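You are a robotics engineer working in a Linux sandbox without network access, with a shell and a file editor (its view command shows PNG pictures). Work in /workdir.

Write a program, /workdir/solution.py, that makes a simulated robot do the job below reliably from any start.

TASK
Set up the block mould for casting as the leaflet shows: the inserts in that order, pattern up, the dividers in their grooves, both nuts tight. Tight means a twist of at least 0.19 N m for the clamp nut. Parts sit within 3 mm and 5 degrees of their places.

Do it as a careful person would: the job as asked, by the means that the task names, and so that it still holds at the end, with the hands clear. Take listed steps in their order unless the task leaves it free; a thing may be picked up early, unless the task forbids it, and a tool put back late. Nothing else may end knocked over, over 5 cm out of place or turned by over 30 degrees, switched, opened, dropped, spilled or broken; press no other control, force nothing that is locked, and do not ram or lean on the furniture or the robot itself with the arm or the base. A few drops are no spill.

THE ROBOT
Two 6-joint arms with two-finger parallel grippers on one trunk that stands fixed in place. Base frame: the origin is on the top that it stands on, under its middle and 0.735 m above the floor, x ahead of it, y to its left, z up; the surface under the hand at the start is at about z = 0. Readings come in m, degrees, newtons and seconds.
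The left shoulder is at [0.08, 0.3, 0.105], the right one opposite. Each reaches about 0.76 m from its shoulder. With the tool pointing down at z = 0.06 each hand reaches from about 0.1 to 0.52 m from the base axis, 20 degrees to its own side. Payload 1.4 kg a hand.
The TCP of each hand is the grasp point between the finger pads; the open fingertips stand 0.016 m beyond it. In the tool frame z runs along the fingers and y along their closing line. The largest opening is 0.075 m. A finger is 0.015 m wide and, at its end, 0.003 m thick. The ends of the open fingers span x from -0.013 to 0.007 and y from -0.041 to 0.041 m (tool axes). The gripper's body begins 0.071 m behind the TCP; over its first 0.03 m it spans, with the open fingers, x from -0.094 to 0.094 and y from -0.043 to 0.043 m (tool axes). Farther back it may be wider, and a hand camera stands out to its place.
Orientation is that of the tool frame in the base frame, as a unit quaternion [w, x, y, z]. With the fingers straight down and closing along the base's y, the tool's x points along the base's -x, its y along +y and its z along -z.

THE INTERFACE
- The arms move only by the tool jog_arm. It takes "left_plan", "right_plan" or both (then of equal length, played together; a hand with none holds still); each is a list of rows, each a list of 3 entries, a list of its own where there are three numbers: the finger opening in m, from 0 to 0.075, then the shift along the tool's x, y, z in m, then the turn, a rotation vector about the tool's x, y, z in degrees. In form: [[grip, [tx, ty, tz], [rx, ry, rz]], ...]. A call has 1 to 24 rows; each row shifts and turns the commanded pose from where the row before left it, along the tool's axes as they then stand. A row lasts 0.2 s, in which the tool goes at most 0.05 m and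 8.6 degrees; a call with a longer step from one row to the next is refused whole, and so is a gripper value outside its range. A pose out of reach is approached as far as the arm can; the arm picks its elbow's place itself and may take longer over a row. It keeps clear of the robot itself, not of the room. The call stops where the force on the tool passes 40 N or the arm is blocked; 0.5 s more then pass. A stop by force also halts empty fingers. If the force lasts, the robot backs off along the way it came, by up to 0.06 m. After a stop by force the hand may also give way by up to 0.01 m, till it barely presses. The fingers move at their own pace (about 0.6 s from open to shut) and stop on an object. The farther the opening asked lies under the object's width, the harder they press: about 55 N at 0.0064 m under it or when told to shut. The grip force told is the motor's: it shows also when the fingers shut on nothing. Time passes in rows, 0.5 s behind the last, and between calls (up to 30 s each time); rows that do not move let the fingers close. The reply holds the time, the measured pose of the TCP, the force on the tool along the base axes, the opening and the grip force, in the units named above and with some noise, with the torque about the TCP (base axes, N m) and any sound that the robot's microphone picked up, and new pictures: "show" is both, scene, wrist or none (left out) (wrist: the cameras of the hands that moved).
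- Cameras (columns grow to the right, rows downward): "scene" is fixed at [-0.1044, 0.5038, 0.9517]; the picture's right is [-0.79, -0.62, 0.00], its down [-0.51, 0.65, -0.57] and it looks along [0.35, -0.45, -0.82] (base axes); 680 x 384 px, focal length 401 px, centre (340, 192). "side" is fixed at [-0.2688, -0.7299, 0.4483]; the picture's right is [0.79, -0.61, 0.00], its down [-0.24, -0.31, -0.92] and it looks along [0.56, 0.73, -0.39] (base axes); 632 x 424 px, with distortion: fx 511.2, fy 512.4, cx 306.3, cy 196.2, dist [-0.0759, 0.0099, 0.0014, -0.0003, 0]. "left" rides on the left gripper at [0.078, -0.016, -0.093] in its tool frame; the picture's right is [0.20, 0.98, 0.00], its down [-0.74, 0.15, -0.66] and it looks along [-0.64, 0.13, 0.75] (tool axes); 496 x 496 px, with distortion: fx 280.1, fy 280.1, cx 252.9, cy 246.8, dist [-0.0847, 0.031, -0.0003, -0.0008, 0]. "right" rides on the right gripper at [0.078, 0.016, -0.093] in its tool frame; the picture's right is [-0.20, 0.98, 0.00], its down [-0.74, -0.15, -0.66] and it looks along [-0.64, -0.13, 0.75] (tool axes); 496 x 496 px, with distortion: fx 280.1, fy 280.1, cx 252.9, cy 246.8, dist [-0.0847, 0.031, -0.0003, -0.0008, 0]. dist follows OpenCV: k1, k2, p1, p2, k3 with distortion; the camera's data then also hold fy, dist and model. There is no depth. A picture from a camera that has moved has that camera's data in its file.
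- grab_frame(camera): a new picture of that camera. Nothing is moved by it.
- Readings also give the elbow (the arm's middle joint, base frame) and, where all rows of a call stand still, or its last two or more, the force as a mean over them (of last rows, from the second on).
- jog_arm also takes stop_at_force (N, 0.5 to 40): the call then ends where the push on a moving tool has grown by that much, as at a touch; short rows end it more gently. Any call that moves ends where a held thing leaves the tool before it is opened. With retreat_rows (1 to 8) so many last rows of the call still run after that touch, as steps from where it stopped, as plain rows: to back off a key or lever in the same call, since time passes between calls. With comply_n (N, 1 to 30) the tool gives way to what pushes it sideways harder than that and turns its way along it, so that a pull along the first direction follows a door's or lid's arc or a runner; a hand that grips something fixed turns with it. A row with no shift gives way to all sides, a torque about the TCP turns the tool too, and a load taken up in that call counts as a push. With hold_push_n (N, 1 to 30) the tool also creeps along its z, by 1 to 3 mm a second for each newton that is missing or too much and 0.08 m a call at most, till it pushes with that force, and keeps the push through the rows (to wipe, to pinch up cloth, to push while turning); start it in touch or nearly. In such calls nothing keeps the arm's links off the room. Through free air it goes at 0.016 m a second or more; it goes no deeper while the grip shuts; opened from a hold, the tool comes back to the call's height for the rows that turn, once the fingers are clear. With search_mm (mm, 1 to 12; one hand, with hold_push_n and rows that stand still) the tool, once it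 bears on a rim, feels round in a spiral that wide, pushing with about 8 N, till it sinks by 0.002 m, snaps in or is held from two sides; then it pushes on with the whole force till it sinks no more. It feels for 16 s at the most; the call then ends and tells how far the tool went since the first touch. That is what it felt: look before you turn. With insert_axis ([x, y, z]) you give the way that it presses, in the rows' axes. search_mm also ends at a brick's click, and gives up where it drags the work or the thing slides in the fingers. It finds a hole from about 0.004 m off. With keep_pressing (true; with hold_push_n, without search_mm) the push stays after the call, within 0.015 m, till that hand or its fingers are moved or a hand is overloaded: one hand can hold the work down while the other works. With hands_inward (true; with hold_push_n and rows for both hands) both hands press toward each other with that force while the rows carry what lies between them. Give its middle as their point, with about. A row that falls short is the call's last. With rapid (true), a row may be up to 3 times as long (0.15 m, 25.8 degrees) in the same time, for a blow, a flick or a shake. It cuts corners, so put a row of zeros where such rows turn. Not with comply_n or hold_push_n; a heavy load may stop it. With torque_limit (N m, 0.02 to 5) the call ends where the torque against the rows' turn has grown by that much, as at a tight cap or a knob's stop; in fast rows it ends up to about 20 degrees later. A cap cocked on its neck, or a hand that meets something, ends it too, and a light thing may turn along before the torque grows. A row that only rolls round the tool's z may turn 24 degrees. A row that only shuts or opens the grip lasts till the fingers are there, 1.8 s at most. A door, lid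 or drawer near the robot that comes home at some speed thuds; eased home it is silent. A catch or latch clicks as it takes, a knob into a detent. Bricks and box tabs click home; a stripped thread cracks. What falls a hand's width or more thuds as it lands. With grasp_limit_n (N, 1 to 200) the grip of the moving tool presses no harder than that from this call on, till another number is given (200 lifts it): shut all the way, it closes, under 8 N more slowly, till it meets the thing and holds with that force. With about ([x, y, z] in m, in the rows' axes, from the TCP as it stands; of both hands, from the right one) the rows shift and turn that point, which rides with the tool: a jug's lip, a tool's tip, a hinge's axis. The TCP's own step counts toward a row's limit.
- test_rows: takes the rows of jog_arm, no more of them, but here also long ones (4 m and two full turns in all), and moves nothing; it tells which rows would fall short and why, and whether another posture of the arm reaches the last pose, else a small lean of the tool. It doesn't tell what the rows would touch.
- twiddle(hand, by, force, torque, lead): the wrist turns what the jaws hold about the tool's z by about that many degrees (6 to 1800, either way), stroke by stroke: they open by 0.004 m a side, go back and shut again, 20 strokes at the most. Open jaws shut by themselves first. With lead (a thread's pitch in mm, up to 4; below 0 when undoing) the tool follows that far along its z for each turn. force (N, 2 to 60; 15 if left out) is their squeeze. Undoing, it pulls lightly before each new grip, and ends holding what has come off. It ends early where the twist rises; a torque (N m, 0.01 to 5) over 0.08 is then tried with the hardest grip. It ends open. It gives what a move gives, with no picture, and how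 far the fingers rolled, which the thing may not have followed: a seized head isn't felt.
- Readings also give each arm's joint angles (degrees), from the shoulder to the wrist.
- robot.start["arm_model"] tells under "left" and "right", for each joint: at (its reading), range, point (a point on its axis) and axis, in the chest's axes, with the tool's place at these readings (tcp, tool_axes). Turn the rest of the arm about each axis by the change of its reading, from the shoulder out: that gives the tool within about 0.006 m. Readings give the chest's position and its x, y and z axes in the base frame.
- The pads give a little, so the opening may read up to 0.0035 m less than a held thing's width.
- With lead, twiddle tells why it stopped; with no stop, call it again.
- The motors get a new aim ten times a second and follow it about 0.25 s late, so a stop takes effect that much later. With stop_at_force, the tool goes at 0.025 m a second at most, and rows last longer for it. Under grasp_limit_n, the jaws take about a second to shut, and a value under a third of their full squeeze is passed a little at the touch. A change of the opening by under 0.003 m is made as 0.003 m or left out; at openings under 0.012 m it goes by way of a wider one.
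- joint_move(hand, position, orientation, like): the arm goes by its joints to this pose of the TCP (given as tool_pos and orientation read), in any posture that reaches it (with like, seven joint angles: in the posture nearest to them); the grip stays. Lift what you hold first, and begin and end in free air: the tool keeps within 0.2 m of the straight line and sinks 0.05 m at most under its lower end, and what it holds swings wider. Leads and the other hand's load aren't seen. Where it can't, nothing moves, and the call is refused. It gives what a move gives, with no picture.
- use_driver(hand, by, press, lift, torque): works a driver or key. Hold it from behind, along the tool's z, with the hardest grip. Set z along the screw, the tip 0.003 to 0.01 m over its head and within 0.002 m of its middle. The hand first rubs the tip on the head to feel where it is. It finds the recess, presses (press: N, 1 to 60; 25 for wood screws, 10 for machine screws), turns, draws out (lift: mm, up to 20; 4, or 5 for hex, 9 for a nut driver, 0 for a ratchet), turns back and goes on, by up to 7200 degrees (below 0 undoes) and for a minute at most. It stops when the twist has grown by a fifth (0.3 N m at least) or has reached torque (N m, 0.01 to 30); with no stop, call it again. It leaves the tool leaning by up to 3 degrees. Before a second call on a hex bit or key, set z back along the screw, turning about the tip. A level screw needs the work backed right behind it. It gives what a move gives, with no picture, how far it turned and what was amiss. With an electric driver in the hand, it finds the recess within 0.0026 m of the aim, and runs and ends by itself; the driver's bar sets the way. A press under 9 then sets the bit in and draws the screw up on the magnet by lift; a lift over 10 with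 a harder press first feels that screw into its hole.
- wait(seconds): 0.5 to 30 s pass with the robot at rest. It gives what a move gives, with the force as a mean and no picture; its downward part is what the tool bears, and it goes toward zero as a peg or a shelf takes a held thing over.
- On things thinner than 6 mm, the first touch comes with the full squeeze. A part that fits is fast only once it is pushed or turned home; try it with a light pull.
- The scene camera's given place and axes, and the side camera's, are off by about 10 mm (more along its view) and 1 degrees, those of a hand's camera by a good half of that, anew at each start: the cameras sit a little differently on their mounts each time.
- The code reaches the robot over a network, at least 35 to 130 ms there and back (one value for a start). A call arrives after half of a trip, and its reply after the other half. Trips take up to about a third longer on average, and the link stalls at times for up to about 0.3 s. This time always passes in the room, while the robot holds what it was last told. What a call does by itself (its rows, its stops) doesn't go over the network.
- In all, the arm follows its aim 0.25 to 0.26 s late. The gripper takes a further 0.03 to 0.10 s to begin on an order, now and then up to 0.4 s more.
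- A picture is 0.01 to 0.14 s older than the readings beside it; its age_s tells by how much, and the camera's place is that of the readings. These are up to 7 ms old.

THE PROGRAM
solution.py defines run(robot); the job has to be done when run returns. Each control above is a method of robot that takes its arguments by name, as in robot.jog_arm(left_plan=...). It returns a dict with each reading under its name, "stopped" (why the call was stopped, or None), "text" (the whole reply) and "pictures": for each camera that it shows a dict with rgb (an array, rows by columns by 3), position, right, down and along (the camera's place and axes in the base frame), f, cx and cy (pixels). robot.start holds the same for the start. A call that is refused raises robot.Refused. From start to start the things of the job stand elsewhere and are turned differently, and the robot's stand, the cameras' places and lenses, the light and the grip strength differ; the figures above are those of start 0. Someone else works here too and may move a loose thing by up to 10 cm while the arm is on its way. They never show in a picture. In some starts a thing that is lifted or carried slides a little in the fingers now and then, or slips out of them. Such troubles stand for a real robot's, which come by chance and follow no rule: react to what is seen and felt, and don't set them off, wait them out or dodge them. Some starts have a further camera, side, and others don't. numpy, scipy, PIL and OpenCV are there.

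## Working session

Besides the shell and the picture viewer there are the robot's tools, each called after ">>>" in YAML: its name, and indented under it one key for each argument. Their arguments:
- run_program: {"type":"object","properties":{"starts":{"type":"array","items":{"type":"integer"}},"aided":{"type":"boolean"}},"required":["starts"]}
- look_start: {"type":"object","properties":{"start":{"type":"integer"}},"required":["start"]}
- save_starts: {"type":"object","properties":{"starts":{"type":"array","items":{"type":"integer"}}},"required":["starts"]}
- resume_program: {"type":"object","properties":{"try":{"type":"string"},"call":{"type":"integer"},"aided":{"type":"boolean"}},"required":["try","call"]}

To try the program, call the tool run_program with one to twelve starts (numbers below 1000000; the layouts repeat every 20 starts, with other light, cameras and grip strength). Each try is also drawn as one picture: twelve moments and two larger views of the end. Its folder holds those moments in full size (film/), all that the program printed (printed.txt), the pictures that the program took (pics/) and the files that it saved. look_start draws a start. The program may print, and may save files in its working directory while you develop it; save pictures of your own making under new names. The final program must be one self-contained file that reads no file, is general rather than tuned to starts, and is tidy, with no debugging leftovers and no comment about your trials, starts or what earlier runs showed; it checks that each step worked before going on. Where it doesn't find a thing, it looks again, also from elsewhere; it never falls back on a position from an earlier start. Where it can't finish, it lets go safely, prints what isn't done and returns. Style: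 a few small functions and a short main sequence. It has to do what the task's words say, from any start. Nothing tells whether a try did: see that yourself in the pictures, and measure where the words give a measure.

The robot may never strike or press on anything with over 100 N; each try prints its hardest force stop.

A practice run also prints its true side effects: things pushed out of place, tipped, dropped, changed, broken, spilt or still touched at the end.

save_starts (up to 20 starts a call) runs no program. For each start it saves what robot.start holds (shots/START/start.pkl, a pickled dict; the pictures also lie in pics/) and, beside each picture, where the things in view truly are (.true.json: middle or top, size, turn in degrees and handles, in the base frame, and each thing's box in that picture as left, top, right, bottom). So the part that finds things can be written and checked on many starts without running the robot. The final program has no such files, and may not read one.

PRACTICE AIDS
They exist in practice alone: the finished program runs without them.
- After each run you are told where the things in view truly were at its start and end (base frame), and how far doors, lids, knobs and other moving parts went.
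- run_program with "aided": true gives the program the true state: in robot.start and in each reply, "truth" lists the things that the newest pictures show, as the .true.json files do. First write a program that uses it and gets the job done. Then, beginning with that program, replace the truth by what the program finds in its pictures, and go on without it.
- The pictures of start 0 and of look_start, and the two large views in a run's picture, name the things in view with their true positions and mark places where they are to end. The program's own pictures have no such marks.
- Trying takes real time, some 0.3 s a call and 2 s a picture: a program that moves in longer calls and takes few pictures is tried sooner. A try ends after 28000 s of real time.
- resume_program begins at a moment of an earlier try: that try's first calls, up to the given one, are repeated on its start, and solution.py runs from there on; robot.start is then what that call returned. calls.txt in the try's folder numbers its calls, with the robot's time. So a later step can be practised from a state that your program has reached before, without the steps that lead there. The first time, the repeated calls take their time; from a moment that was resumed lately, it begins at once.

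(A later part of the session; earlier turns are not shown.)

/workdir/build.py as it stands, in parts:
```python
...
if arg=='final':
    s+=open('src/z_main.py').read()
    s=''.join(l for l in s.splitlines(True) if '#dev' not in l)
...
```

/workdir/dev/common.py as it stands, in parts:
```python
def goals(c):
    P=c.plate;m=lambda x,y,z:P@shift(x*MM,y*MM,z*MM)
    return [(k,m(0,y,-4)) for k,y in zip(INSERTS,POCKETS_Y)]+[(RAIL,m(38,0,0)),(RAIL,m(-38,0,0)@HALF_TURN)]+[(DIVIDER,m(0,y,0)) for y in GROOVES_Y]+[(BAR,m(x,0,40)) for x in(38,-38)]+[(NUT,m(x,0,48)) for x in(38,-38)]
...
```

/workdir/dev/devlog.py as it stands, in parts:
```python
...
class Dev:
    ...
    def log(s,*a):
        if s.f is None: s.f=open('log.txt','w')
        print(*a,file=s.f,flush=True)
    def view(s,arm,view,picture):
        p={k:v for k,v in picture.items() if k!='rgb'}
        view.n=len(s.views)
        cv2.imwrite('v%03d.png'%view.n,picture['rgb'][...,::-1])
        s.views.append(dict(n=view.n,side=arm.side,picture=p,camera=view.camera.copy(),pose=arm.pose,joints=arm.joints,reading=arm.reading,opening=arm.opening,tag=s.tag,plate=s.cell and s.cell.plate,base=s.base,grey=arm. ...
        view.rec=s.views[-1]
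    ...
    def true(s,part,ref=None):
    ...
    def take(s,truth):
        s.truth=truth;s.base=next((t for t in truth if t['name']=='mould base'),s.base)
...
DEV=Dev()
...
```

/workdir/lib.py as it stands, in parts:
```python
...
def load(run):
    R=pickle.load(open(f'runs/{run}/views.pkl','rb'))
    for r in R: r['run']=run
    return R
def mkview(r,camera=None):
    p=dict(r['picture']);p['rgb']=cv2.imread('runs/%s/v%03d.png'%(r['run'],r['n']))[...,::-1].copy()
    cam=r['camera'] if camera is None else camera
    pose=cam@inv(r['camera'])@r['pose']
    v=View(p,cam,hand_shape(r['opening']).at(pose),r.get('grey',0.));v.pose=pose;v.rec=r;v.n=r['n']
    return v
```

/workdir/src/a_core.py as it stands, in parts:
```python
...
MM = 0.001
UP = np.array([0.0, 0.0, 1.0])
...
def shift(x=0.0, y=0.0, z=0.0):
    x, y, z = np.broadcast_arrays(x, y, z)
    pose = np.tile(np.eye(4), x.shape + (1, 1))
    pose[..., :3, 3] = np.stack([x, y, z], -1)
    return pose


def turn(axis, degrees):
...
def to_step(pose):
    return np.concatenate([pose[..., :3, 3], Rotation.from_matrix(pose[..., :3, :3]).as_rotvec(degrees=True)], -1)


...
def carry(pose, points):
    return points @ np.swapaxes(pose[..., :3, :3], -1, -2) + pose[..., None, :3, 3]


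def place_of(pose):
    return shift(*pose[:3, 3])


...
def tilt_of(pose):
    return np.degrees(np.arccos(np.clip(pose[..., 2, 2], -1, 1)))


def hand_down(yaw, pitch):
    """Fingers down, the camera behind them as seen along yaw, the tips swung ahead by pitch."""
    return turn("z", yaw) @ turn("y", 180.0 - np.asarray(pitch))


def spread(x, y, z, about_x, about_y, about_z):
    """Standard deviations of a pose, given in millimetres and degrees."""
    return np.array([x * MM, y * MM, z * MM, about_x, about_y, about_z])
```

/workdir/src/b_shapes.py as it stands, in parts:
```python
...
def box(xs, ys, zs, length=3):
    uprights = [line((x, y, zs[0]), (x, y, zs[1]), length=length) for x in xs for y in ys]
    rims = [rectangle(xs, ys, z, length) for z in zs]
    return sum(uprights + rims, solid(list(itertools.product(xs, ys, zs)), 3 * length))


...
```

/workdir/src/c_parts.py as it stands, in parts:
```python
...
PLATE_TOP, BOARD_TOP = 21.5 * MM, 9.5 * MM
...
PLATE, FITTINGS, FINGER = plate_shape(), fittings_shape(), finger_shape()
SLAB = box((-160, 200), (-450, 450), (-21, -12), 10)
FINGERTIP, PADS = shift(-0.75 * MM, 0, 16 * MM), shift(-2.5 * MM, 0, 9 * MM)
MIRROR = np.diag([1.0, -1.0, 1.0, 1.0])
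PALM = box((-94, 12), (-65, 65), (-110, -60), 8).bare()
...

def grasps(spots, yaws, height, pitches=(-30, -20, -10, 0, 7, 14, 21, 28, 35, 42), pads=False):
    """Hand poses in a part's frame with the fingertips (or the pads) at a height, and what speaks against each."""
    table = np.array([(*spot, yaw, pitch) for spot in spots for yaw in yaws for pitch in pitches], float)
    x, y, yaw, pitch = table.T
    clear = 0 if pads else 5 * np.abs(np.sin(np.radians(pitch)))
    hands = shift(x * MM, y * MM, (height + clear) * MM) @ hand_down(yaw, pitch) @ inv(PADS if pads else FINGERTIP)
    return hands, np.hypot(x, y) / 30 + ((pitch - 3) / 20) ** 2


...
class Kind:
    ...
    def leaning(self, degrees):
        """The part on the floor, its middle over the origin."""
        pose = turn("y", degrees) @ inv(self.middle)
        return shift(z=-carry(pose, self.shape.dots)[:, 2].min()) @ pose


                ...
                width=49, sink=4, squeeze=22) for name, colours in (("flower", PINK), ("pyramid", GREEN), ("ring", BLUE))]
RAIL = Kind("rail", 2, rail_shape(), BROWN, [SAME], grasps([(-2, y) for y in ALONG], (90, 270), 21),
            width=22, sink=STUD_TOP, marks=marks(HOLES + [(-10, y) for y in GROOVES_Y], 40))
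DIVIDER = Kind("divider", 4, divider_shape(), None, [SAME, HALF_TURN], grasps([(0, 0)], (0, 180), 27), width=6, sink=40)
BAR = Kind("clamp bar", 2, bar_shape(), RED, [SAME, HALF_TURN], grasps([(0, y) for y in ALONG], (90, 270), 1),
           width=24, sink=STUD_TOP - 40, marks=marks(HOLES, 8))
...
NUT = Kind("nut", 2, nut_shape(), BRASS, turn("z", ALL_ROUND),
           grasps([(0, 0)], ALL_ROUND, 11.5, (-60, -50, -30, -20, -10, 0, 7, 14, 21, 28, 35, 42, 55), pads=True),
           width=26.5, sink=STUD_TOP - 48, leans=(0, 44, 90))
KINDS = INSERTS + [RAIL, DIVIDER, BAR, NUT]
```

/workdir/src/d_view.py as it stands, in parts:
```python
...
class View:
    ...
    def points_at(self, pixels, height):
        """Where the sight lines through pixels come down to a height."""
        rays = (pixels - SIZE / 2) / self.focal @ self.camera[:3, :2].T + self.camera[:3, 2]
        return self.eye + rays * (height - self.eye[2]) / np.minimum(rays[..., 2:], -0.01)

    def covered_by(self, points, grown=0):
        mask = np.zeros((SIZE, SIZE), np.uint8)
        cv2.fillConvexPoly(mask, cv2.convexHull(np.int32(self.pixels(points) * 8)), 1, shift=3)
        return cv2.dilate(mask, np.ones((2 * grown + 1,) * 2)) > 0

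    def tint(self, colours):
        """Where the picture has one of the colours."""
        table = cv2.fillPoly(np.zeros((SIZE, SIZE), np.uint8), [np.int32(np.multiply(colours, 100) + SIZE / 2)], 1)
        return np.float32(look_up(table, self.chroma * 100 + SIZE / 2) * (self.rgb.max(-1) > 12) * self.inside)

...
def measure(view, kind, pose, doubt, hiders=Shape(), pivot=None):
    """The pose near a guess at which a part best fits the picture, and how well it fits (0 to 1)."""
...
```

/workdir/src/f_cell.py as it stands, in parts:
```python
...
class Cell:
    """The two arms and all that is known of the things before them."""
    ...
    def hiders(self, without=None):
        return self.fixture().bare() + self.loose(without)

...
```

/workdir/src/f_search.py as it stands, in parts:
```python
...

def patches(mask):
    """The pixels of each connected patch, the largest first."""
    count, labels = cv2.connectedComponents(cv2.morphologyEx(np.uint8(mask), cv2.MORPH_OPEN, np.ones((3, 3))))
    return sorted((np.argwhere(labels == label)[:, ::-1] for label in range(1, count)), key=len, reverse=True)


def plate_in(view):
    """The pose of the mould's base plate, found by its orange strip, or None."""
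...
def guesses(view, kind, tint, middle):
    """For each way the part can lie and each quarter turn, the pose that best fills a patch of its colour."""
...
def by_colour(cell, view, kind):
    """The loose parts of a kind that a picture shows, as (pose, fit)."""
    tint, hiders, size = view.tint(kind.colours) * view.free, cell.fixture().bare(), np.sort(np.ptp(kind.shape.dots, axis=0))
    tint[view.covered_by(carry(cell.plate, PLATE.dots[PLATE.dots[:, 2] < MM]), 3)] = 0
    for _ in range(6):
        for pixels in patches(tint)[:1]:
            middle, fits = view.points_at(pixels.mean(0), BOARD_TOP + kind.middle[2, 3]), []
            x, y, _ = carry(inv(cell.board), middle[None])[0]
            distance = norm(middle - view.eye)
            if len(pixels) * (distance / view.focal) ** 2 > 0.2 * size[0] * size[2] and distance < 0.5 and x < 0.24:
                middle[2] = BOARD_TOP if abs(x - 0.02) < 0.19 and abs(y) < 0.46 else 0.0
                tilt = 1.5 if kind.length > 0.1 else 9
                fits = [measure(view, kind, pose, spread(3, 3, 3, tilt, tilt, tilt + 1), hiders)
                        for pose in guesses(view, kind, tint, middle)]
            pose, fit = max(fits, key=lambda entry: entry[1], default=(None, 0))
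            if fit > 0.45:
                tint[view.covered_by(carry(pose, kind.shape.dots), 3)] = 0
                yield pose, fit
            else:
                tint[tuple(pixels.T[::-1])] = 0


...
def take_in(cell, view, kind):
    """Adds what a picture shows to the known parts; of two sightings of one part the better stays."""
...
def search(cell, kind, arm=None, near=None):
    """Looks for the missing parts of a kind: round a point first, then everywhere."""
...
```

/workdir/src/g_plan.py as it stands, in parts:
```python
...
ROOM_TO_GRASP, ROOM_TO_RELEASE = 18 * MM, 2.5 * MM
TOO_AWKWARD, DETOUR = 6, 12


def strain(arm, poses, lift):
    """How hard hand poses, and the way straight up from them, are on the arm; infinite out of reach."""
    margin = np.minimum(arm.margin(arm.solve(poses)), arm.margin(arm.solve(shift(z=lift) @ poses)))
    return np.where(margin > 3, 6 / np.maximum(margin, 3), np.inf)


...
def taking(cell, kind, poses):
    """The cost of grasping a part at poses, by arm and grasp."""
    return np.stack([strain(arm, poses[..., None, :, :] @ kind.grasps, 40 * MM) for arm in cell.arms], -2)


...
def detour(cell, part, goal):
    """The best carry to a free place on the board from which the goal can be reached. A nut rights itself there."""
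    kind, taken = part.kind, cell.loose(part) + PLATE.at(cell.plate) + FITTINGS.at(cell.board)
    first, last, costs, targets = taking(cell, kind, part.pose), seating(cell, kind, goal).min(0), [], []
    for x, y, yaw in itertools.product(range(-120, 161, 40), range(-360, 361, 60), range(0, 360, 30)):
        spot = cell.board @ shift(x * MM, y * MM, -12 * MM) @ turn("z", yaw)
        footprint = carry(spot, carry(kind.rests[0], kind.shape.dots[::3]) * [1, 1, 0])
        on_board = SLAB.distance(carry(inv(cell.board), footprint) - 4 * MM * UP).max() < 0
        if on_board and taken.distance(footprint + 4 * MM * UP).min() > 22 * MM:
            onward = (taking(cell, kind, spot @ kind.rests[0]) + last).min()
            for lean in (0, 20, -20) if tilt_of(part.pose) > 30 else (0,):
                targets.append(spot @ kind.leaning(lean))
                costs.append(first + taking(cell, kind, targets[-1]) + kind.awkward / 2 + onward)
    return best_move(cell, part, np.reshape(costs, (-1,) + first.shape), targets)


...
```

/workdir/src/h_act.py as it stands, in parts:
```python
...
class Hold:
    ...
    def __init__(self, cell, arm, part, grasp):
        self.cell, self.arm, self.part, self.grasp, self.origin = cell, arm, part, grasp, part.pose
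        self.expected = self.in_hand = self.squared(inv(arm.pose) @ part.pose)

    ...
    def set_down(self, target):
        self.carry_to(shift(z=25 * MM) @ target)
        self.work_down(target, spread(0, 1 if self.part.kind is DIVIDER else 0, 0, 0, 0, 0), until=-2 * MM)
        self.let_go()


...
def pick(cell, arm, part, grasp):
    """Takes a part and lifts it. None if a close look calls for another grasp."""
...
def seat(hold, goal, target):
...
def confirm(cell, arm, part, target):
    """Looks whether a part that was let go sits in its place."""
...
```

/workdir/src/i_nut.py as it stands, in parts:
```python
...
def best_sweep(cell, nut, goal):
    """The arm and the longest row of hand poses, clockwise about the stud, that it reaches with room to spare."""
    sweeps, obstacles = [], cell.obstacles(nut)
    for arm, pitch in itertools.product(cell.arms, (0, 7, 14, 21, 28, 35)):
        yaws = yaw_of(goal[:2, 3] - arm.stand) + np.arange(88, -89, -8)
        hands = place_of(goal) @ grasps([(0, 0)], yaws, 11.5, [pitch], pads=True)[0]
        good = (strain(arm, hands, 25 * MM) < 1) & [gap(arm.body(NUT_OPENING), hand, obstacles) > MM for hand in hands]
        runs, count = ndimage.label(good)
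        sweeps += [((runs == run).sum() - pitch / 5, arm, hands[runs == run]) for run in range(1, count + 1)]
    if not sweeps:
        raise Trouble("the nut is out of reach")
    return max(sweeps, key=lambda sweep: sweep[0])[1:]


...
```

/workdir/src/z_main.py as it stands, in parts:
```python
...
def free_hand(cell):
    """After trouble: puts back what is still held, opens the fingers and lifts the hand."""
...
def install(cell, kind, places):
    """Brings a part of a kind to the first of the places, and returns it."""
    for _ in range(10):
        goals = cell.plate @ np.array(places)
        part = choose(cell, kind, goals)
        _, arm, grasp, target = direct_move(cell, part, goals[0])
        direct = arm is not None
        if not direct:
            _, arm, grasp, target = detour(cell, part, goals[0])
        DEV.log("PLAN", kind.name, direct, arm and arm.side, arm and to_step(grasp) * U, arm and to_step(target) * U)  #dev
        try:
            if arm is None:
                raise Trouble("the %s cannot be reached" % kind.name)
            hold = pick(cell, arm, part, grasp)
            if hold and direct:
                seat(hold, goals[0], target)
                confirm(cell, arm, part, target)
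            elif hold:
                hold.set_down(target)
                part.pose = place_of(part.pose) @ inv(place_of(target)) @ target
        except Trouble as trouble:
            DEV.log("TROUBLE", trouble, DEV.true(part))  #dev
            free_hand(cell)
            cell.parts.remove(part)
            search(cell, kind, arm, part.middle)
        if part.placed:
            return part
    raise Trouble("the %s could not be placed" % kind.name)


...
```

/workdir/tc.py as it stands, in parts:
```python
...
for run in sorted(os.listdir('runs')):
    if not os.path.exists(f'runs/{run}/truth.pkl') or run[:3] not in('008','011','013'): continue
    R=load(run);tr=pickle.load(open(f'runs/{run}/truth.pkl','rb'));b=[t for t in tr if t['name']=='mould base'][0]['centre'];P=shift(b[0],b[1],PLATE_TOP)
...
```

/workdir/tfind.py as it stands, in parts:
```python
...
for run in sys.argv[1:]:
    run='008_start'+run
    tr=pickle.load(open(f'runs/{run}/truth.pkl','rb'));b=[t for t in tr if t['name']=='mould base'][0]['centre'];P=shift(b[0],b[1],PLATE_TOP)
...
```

```bash
cd /workdir && python3 - <<'EOF'
def sub(path,a,b):
    s=open(path).read();assert a in s,(path,a);open(path,'w').write(s.replace(a,b,1))
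P='src/c_parts.py'
sub(P,'''def grasps(spots, yaws, height, pitches=(-30, -20, -10, 0, 7, 14, 21, 28, 35, 42), pads=False):
    """Hand poses in a part's frame with the fingertips (or the pads) at a height, and what speaks against each."""
    table = np.array([(*spot, yaw, pitch) for spot in spots for yaw in yaws for pitch in pitches], float)
    x, y, yaw, pitch = table.T
    clear = 0 if pads else 5 * np.abs(np.sin(np.radians(pitch)))
    hands = shift(x * MM, y * MM, (height + clear) * MM) @ hand_down(yaw, pitch) @ inv(PADS if pads else FINGERTIP)
    return hands, np.hypot(x, y) / 30 + ((pitch - 3) / 20) ** 2
''','''def grasps(spots, yaws, height, pitches=PITCHES, leans=(), point=FINGERTIP):
    """Hand poses in a part's frame with a point of the fingers at a height, and what speaks against each."""
    attitudes = [(pitch, 0) for pitch in pitches] + [(0, lean) for lean in leans]
    x, y, yaw, pitch, lean = np.array([(*spot, yaw, *attitude) for spot in spots for yaw in yaws for attitude in attitudes]).T
    height = height + 5 * np.abs(np.sin(np.radians(pitch))) * (point is FINGERTIP)
    hands = shift(x * MM, y * MM, height * MM) @ hand_down(yaw, pitch) @ turn("x", lean) @ inv(point)
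    return hands, np.hypot(x, y) / 30 + np.minimum(((pitch - 3) / 20) ** 2, 9) + np.abs(lean) * 0.7
''')
sub(P,'MIRROR = np.diag','PITCHES = (-30, -20, -10, 0, 7, 14, 21, 28, 35, 42)\nMIRROR = np.diag')
sub(P,'(90, 270), 21),','(90, 270), 21, leans=(-20, -10, 10, 20)),')
sub(P,'(90, 270), 1),','(90, 270), 1, leans=(-10, 10)),')
sub(P,'(-60, -50, -30, -20, -10, 0, 7, 14, 21, 28, 35, 42, 55), pads=True),','(-115, -90, -65, -55, *PITCHES, 55, 63, 70, 90, 115), point=PADS),')
sub('src/i_nut.py','[pitch], pads=True)','[pitch], point=PADS)')
sub('src/h_act.py','''        self.cell, self.arm, self.part, self.grasp, self.origin = cell, arm, part, grasp, part.pose
''','''        self.cell, self.arm, self.part, self.origin = cell, arm, part, part.pose
        self.grasp = grasp @ FINGERTIP @ turn("x", np.degrees(np.arcsin(grasp[2, 1]))) @ inv(FINGERTIP)
''')
G='src/g_plan.py'
sub(G,'''    return np.where(margin > 3, 6 / np.maximum(margin, 3), np.inf)''','''    off_the_floor = carry(poses, BULGES)[..., 2].min(-1) > BOARD_TOP + 3 * MM
    return np.where((margin > 3) & off_the_floor, 6 / np.maximum(margin, 3), np.inf)''')
sub(G,'''TOO_AWKWARD, DETOUR = 6, 12
''','''TOO_AWKWARD, DETOUR = 6, 12
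BULGES = np.array([(x, y, z) for x, z in ((-94, -60), (100, -100)) for y in (-40, 40)]) * MM
''')
sub(G,'''            for lean in (0, 20, -20) if tilt_of(part.pose) > 30 else (0,):
                targets.append(spot @ kind.leaning(lean))
                costs.append(first + taking(cell, kind, targets[-1]) + kind.awkward / 2 + onward)
''','''            for lean in (0, 22, -22, 90) if kind is NUT and tilt_of(part.pose) > 30 else (0,):
                targets.append(spot @ kind.leaning(lean))
                costs.append(first + taking(cell, kind, targets[-1]) + kind.awkward / 2 + onward + DETOUR * (lean == 90))
''')
EOF
python3 tplan.py 2 6 8 12 15 11 16
```

```text
2 flo:l2 pyr:l3 rin:l3 rai:l7>l2 rai:l2 div:r3 div:r1 div:r1 div:r1 cla:r4 cla:r4 nut:r5(l128,21) nut:r4(l160,14) 4s
6 flo:r2 pyr:r3 rin:l4 rai:l4 rai:l6>r1 div:r1 div:r1 div:r1 div:r1 cla:r4 cla:r3 nut:r4(r144,14) nut:r3(r176,0) 5s
8 flo:l2 pyr:l3 rin:r2 rai:l2 rai:l1 div:l3 div:r2 div:r1 div:r1 cla:r4 cla:r4 nut:r10>l3(l176,7) nut:r5(l176,0) 7s
12 flo:l3 pyr:l5 rin:r4 rai:l3 rai:l2 div:r1 div:r1 div:r1 div:r1 cla:r4 cla:r4 nut:r4(r144,28) nut:r10>r3(r176,7) 8s
15 flo:l2 pyr:l3 rin:r2 rai:l3 rai:l2 div:r1 div:r1 div:r1 div:r1 cla:r4 cla:r4 nut:r8>r4(r144,28) nut:r4(r176,7) 8s
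11 flo:l3 pyr:l4 rin:r2 rai:l3>r2 rai:l2 div:r1 div:r1 div:r1 div:r1 cla:r4 cla:r3 nut:r4(r144,14) nut:r3(r176,0) 4s
16 flo:l2 pyr:l3 rin:l3 rai:l5>l2 rai:l2 div:r3 div:r1 div:r1 div:r1 cla:r4 cla:r4 nut:r5(l128,21) nut:l4(l160,14) 4s
```

```bash
cd /workdir && python3 - <<'EOF'
def sub(path,a,b):
    s=open(path).read();assert a in s,(path,a);open(path,'w').write(s.replace(a,b,1))
F='src/f_search.py'
sub(F,'''    tint[view.covered_by(carry(cell.plate, PLATE.dots[PLATE.dots[:, 2] < MM]), 3)] = 0
    for _ in range(6):
        for pixels in patches(tint)[:1]:
            middle, fits = view.points_at(pixels.mean(0), BOARD_TOP + kind.middle[2, 3]), []
            x, y, _ = carry(inv(cell.board), middle[None])[0]
            distance = norm(middle - view.eye)
            if len(pixels) * (distance / view.focal) ** 2 > 0.2 * size[0] * size[2] and distance < 0.5 and x < 0.24:
                middle[2] = BOARD_TOP if abs(x - 0.02) < 0.19 and abs(y) < 0.46 else 0.0
                tilt = 1.5 if kind.length > 0.1 else 9
                fits = [measure(view, kind, pose, spread(3, 3, 3, tilt, tilt, tilt + 1), hiders)
                        for pose in guesses(view, kind, tint, middle)]
''','''    tint[view.covered_by(carry(cell.plate, STRIP.dots), 3)] = 0
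    for _ in range(6):
        for pixels in patches(tint)[:1]:
            spots = view.points_at(pixels.mean(0), FLOORS[:, None] + kind.middle[2, 3]) - kind.middle[2, 3] * UP
            spot, fits = next(iter(spots[hiders.distance(spots - MM * UP) < 0]), spots[-1]), []
            distance, before_leaflet = norm(spot - view.eye), (inv(cell.board) @ shift(*spot))[0, 3] < 0.24
            if len(pixels) * (distance / view.focal) ** 2 > 0.2 * size[0] * size[2] and distance < 0.5 and before_leaflet:
                tilt = 1.5 if kind.length > 0.1 else 9
                fits = [measure(view, kind, pose, spread(3, 3, 3, tilt, tilt, tilt + 1), hiders)
                        for pose in guesses(view, kind, tint, spot)]
''')
sub(F,'''

def patches(''','''FLOORS = np.r_[PLATE_TOP + np.array([48, 40, 14, 0]) * MM, BOARD_TOP, 0.0]


def patches(''')
sub('src/c_parts.py','SLAB = box((-160, 200), (-450, 450), (-21, -12), 10)','SLAB, STRIP = box((-160, 200), (-450, 450), (-21, -12), 10), box((-70, -54), (-125, 125), (-12, 0))')
sub('src/z_main.py','''            hold = pick(cell, arm, part, grasp)
            if hold and direct:
                seat(hold, goals[0], target)
                confirm(cell, arm, part, target)
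            elif hold:
                hold.set_down(target)
                part.pose = place_of(part.pose) @ inv(place_of(target)) @ target
        except Trouble as trouble:
            DEV.log("TROUBLE", trouble, DEV.true(part))  #dev
            free_hand(cell)
            cell.parts.remove(part)
            search(cell, kind, arm, part.middle)
''','''            hold = pick(cell, arm, part, grasp)
            if hold and direct:
                seat(hold, goals[0], target)
                confirm(cell, arm, part, target)
            elif hold:
                hold.set_down(target)
                find_again(cell, arm, part)
        except Trouble as trouble:
            DEV.log("TROUBLE", trouble, DEV.true(part))  #dev
            free_hand(cell)
            find_again(cell, arm, part)
''')
s=open(F).read()+'''

def find_again(cell, arm, part):
    cell.parts = [other for other in cell.parts if other is not part]
    search(cell, part.kind, arm, part.middle)
'''
open(F,'w').write(s)
EOF
cat > tsurv.py <<'EOF'
from lib import *
exec(open('src/z_main.py').read())
DB=pickle.load(open('db.pkl','rb'))
DEV.quiet=True;DEV.log=lambda *a:None
for run in sys.argv[1:]:
    class Rb: start=pickle.load(open('shots/%s/start.pkl'%run,'rb'))
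    run='008_start'+run
    tr=pickle.load(open(f'runs/{run}/truth.pkl','rb'));DEV.take(tr);b=DEV.base['centre']
    c=Cell(Rb);c.board=c.plate=shift(b[0],b[1],PLATE_TOP);t0=time.time();o=[]
    for r in load(run):
        if r['tag']=='survey' and r['reading'][2,3]>.19:
            v=mkview(r);v.chroma-=[.03,-.06];p=plate_in(v);o.append('-' if p is None else str((to_step(inv(c.plate)@p)*U).round().astype(int)))
    print(run,o,time.time()-t0)
    for r in DB:
        if r['run']!=run or r['tag']!='survey': continue
        v=mkview(r,r['best']);v.chroma-=[.03,-.06]
        for k in KINDS: take_in(c,v,k)
    print(' | '.join('%s %.2f t%.0f %s'%(p.kind.name[:3],p.fit,tilt_of(p.pose),DEV.true(p)[5:].replace('  ',' ')) for p in sorted(c.parts,key=lambda p:p.kind.name)),time.time()-t0)
EOF
(python3 tsurv.py 0 1 7 > /tmp/a.txt 2>&1 &  python3 tsurv.py 8 12 15 > /tmp/b.txt 2>&1; wait); cat /tmp/a.txt /tmp/b.txt
```

```text
008_start0 ['-', '-', '-', '[0 7 3 1 0 4]', '-', '[  -29 -1211    -2     2     2    -1]'] 3.4196643829345703
cla 0.77 t2 [-0.4 -0.4 0.4] tilt 0 dyaw -0.1 | cla 0.81 t1 [1.2 5.1 4.9] tilt 0 dyaw -0.0 | div 0.78 t1 [-0.3 -1.5 1.7] tilt 0 dyaw 0.1 | div 0.74 t0 [0.4 0.1 0. ] tilt 0 dyaw -0.0 | div 0.81 t0 [ 0. -0.9 1.6] tilt 0 dyaw -0.2 | div 0.87 t0 [-0.2 -0.7 1.7] tilt 0 dyaw -0.2 | flo 0.78 t1 [0.2 0.5 1.3] tilt 0 dyaw -0.3 | nut 0.75 t14 [5.2 3.4 3.7] tilt 14 | nut 0.71 t54 [1.8 4. 0.8] tilt 48 | pyr 0.79 t13 [ 3.5 -1.7 2.8] tilt 14 dyaw -1.5 | rai 0.81 t1 [ 0.7 0.1 -0.1] tilt 0 dyaw 0.1 | rai 0.78 t1 [-0.6 -5.1 3.7] tilt 0 dyaw -0.2 | rin 0.80 t12 [ 1.2 -0.9 0.7] tilt 12 dyaw -0.6 28.194529056549072
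008_start1 ['-', '-', '-', '[  3 -21 -19  -1   4  -4]', '-', '-'] 3.666628122329712
cla 0.77 t1 [-0.9 -0.9 0.4] tilt 0 dyaw -0.5 | cla 0.76 t1 [ 0.2 -0.3 0. ] tilt 0 dyaw 0.1 | div 0.81 t0 [ 0.4 -0.8 0.1] tilt 0 dyaw 0.1 | div 0.79 t0 [ 0.4 -0.6 0.1] tilt 0 dyaw 0.0 | div 0.81 t0 [-0.1 0.6 -0.2] tilt 0 dyaw -0.1 | div 0.85 t0 [-0.3 -0.2 0.5] tilt 0 dyaw 0.1 | flo 0.78 t2 [ 1.5 -2.9 -2.5] tilt 0 dyaw 0.4 | nut 0.75 t4 [-1.4 -0.1 2.3] tilt 0 | nut 0.73 t1 [ 0.5 -0.9 1.8] tilt 0 | pyr 0.73 t0 [ 0.6 0.1 -0.8] tilt 0 dyaw -0.4 | rai 0.72 t0 [ 2.1 -2.5 -0.5] tilt 0 dyaw 0.1 | rai 0.69 t2 [-1. -2.9 1.9] tilt 0 dyaw -0.6 | rin 0.79 t2 [-0.1 0.6 0.7] tilt 0 dyaw -0.1 29.79481029510498
008_start7 ['-', '-', '-', '[10  6  5  1  0 -1]', '-', '-'] 3.118049383163452
cla 0.72 t3 [-5.6 13.4 8.6] tilt 0 dyaw 0.7 | cla 0.73 t2 [-0.4 7.7 5.9] tilt 0 dyaw -0.3 | div 0.81 t1 [-0.1 -0.9 0. ] tilt 0 dyaw 0.2 | div 0.85 t1 [ 0.1 -1.4 0.5] tilt 0 dyaw 0.1 | div 0.85 t1 [ 0.1 -0.3 0.2] tilt 0 dyaw 0.2 | div 0.85 t1 [ 0.3 -1.2 1.4] tilt 0 dyaw -0.3 | flo 0.78 t2 [-0.8 -0.2 0.9] tilt 0 dyaw -0.2 | nut 0.68 t2 [3.1 2.4 4. ] tilt 0 | nut 0.74 t46 [2.1 7.4 1.5] tilt 43 | pyr 0.74 t16 [1.7 6. 8.4] tilt 17 dyaw -0.6 | rai 0.78 t2 [-0.3 0.7 0.2] tilt 0 dyaw -0.7 | rai 0.76 t1 [-3. -4.2 1.8] tilt 0 dyaw -1.0 | rin 0.74 t2 [-0.4 -0.4 1.1] tilt 0 dyaw -0.3 25.470993280410767
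008_start8 ['-', '-', '-', '[ 4  8 13  3  1 -4]', '-', '-'] 2.2737293243408203
cla 0.76 t3 [-2. -0.9 2.4] tilt 0 dyaw -0.4 | cla 0.77 t1 [-0.4 5.3 5. ] tilt 0 dyaw -0.2 | div 0.78 t0 [ 0.3 -1. -0.2] tilt 0 dyaw 0.1 | div 0.77 t1 [1. 0.5 1.1] tilt 0 dyaw 0.0 | div 0.81 t0 [-0.2 0.2 0.4] tilt 0 dyaw 0.1 | div 0.87 t0 [-0.2 0.3 0. ] tilt 0 dyaw -0.2 | flo 0.80 t2 [-0.1 1. -0.3] tilt 0 dyaw 0.2 | nut 0.58 t90 [5.8 4.9 0.5] tilt 90 | nut 0.73 t11 [-1.1 -0.3 3. ] tilt 15 | pyr 0.80 t0 [ 2.4 -3. -0.7] tilt 0 dyaw 0.6 | rai 0.76 t1 [-0.1 -0.1 -0.3] tilt 0 dyaw 0.0 | rai 0.79 t2 [ 0.1 -3.9 1.8] tilt 0 dyaw -0.6 | rin 0.80 t1 [-0. -0.4 -1.1] tilt 0 dyaw -0.2 26.83242130279541
008_start12 ['[-5  4 -8 -1  2  3]', '-', '-', '[-1 -6  0  0  1 -2]', '-', '-'] 4.304208993911743
cla 0.77 t1 [-0.7 2.8 0.9] tilt 0 dyaw 0.1 | cla 0.73 t2 [-1.7 3.2 2.2] tilt 0 dyaw 0.3 | div 0.74 t0 [0.3 0.5 1. ] tilt 0 dyaw -0.6 | div 0.80 t0 [0.2 0.2 1.4] tilt 0 dyaw -0.5 | div 0.82 t0 [0.5 0.4 1. ] tilt 0 dyaw -0.2 | div 0.88 t1 [0.4 0.1 1. ] tilt 0 dyaw -0.1 | flo 0.81 t15 [ 0.6 -0.  1.8] tilt 15 dyaw -1.8 | nut 0.75 t1 [ 0.1 -0.9 1.8] tilt 0 | nut 0.78 t49 [2.4 3.4 1.1] tilt 47 | pyr 0.60 t25 [ 1.3 11.  6.1] tilt 14 dyaw 0.4 | rai 0.76 t1 [0.1 0.2 1.4] tilt 0 dyaw -0.2 | rai 0.70 t1 [-3.3 -2.3 4.5] tilt 0 dyaw -0.2 | rin 0.62 t10 [-0.4 -4.4 3.6] tilt 9 dyaw 1.1 25.824695110321045
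008_start15 ['[ 1  2 -8  1  0  0]', '-', '-', '[6 3 0 1 0 0]', '-', '-'] 3.8932673931121826
cla 0.69 t5 [-1.9 0.6 1.8] tilt 0 dyaw -0.7 | cla 0.65 t4 [ 1.1 0.8 -1.4] tilt 0 dyaw 0.2 | div 0.59 t0 [0.5 1.7 0.1] tilt 0 dyaw -0.9 | div 0.66 t0 [0.7 1. 0.3] tilt 0 dyaw -0.8 | div 0.64 t0 [ 1.  0.9 -0. ] tilt 0 dyaw -0.3 | div 0.81 t1 [ 0.6 0.4 -0.6] tilt 0 dyaw -0.2 | flo 0.82 t1 [-0. -1. -2.2] tilt 0 dyaw 0.3 | nut 0.72 t86 [0.1 5. 1.2] tilt 90 | nut 0.70 t6 [-7.2 12.9 10.1] tilt 0 | pyr 0.84 t1 [0. 0.2 2. ] tilt 0 dyaw 0.1 | rai 0.48 t1 [-6.5 -0.3 4.4] tilt 0 dyaw 0.1 | rai 0.78 t1 [ 0. -4.  3.6] tilt 0 dyaw -0.1 | rin 0.81 t5 [ 0.6 0.1 -0.8] tilt 0 dyaw -0.2 26.62992024421692
```

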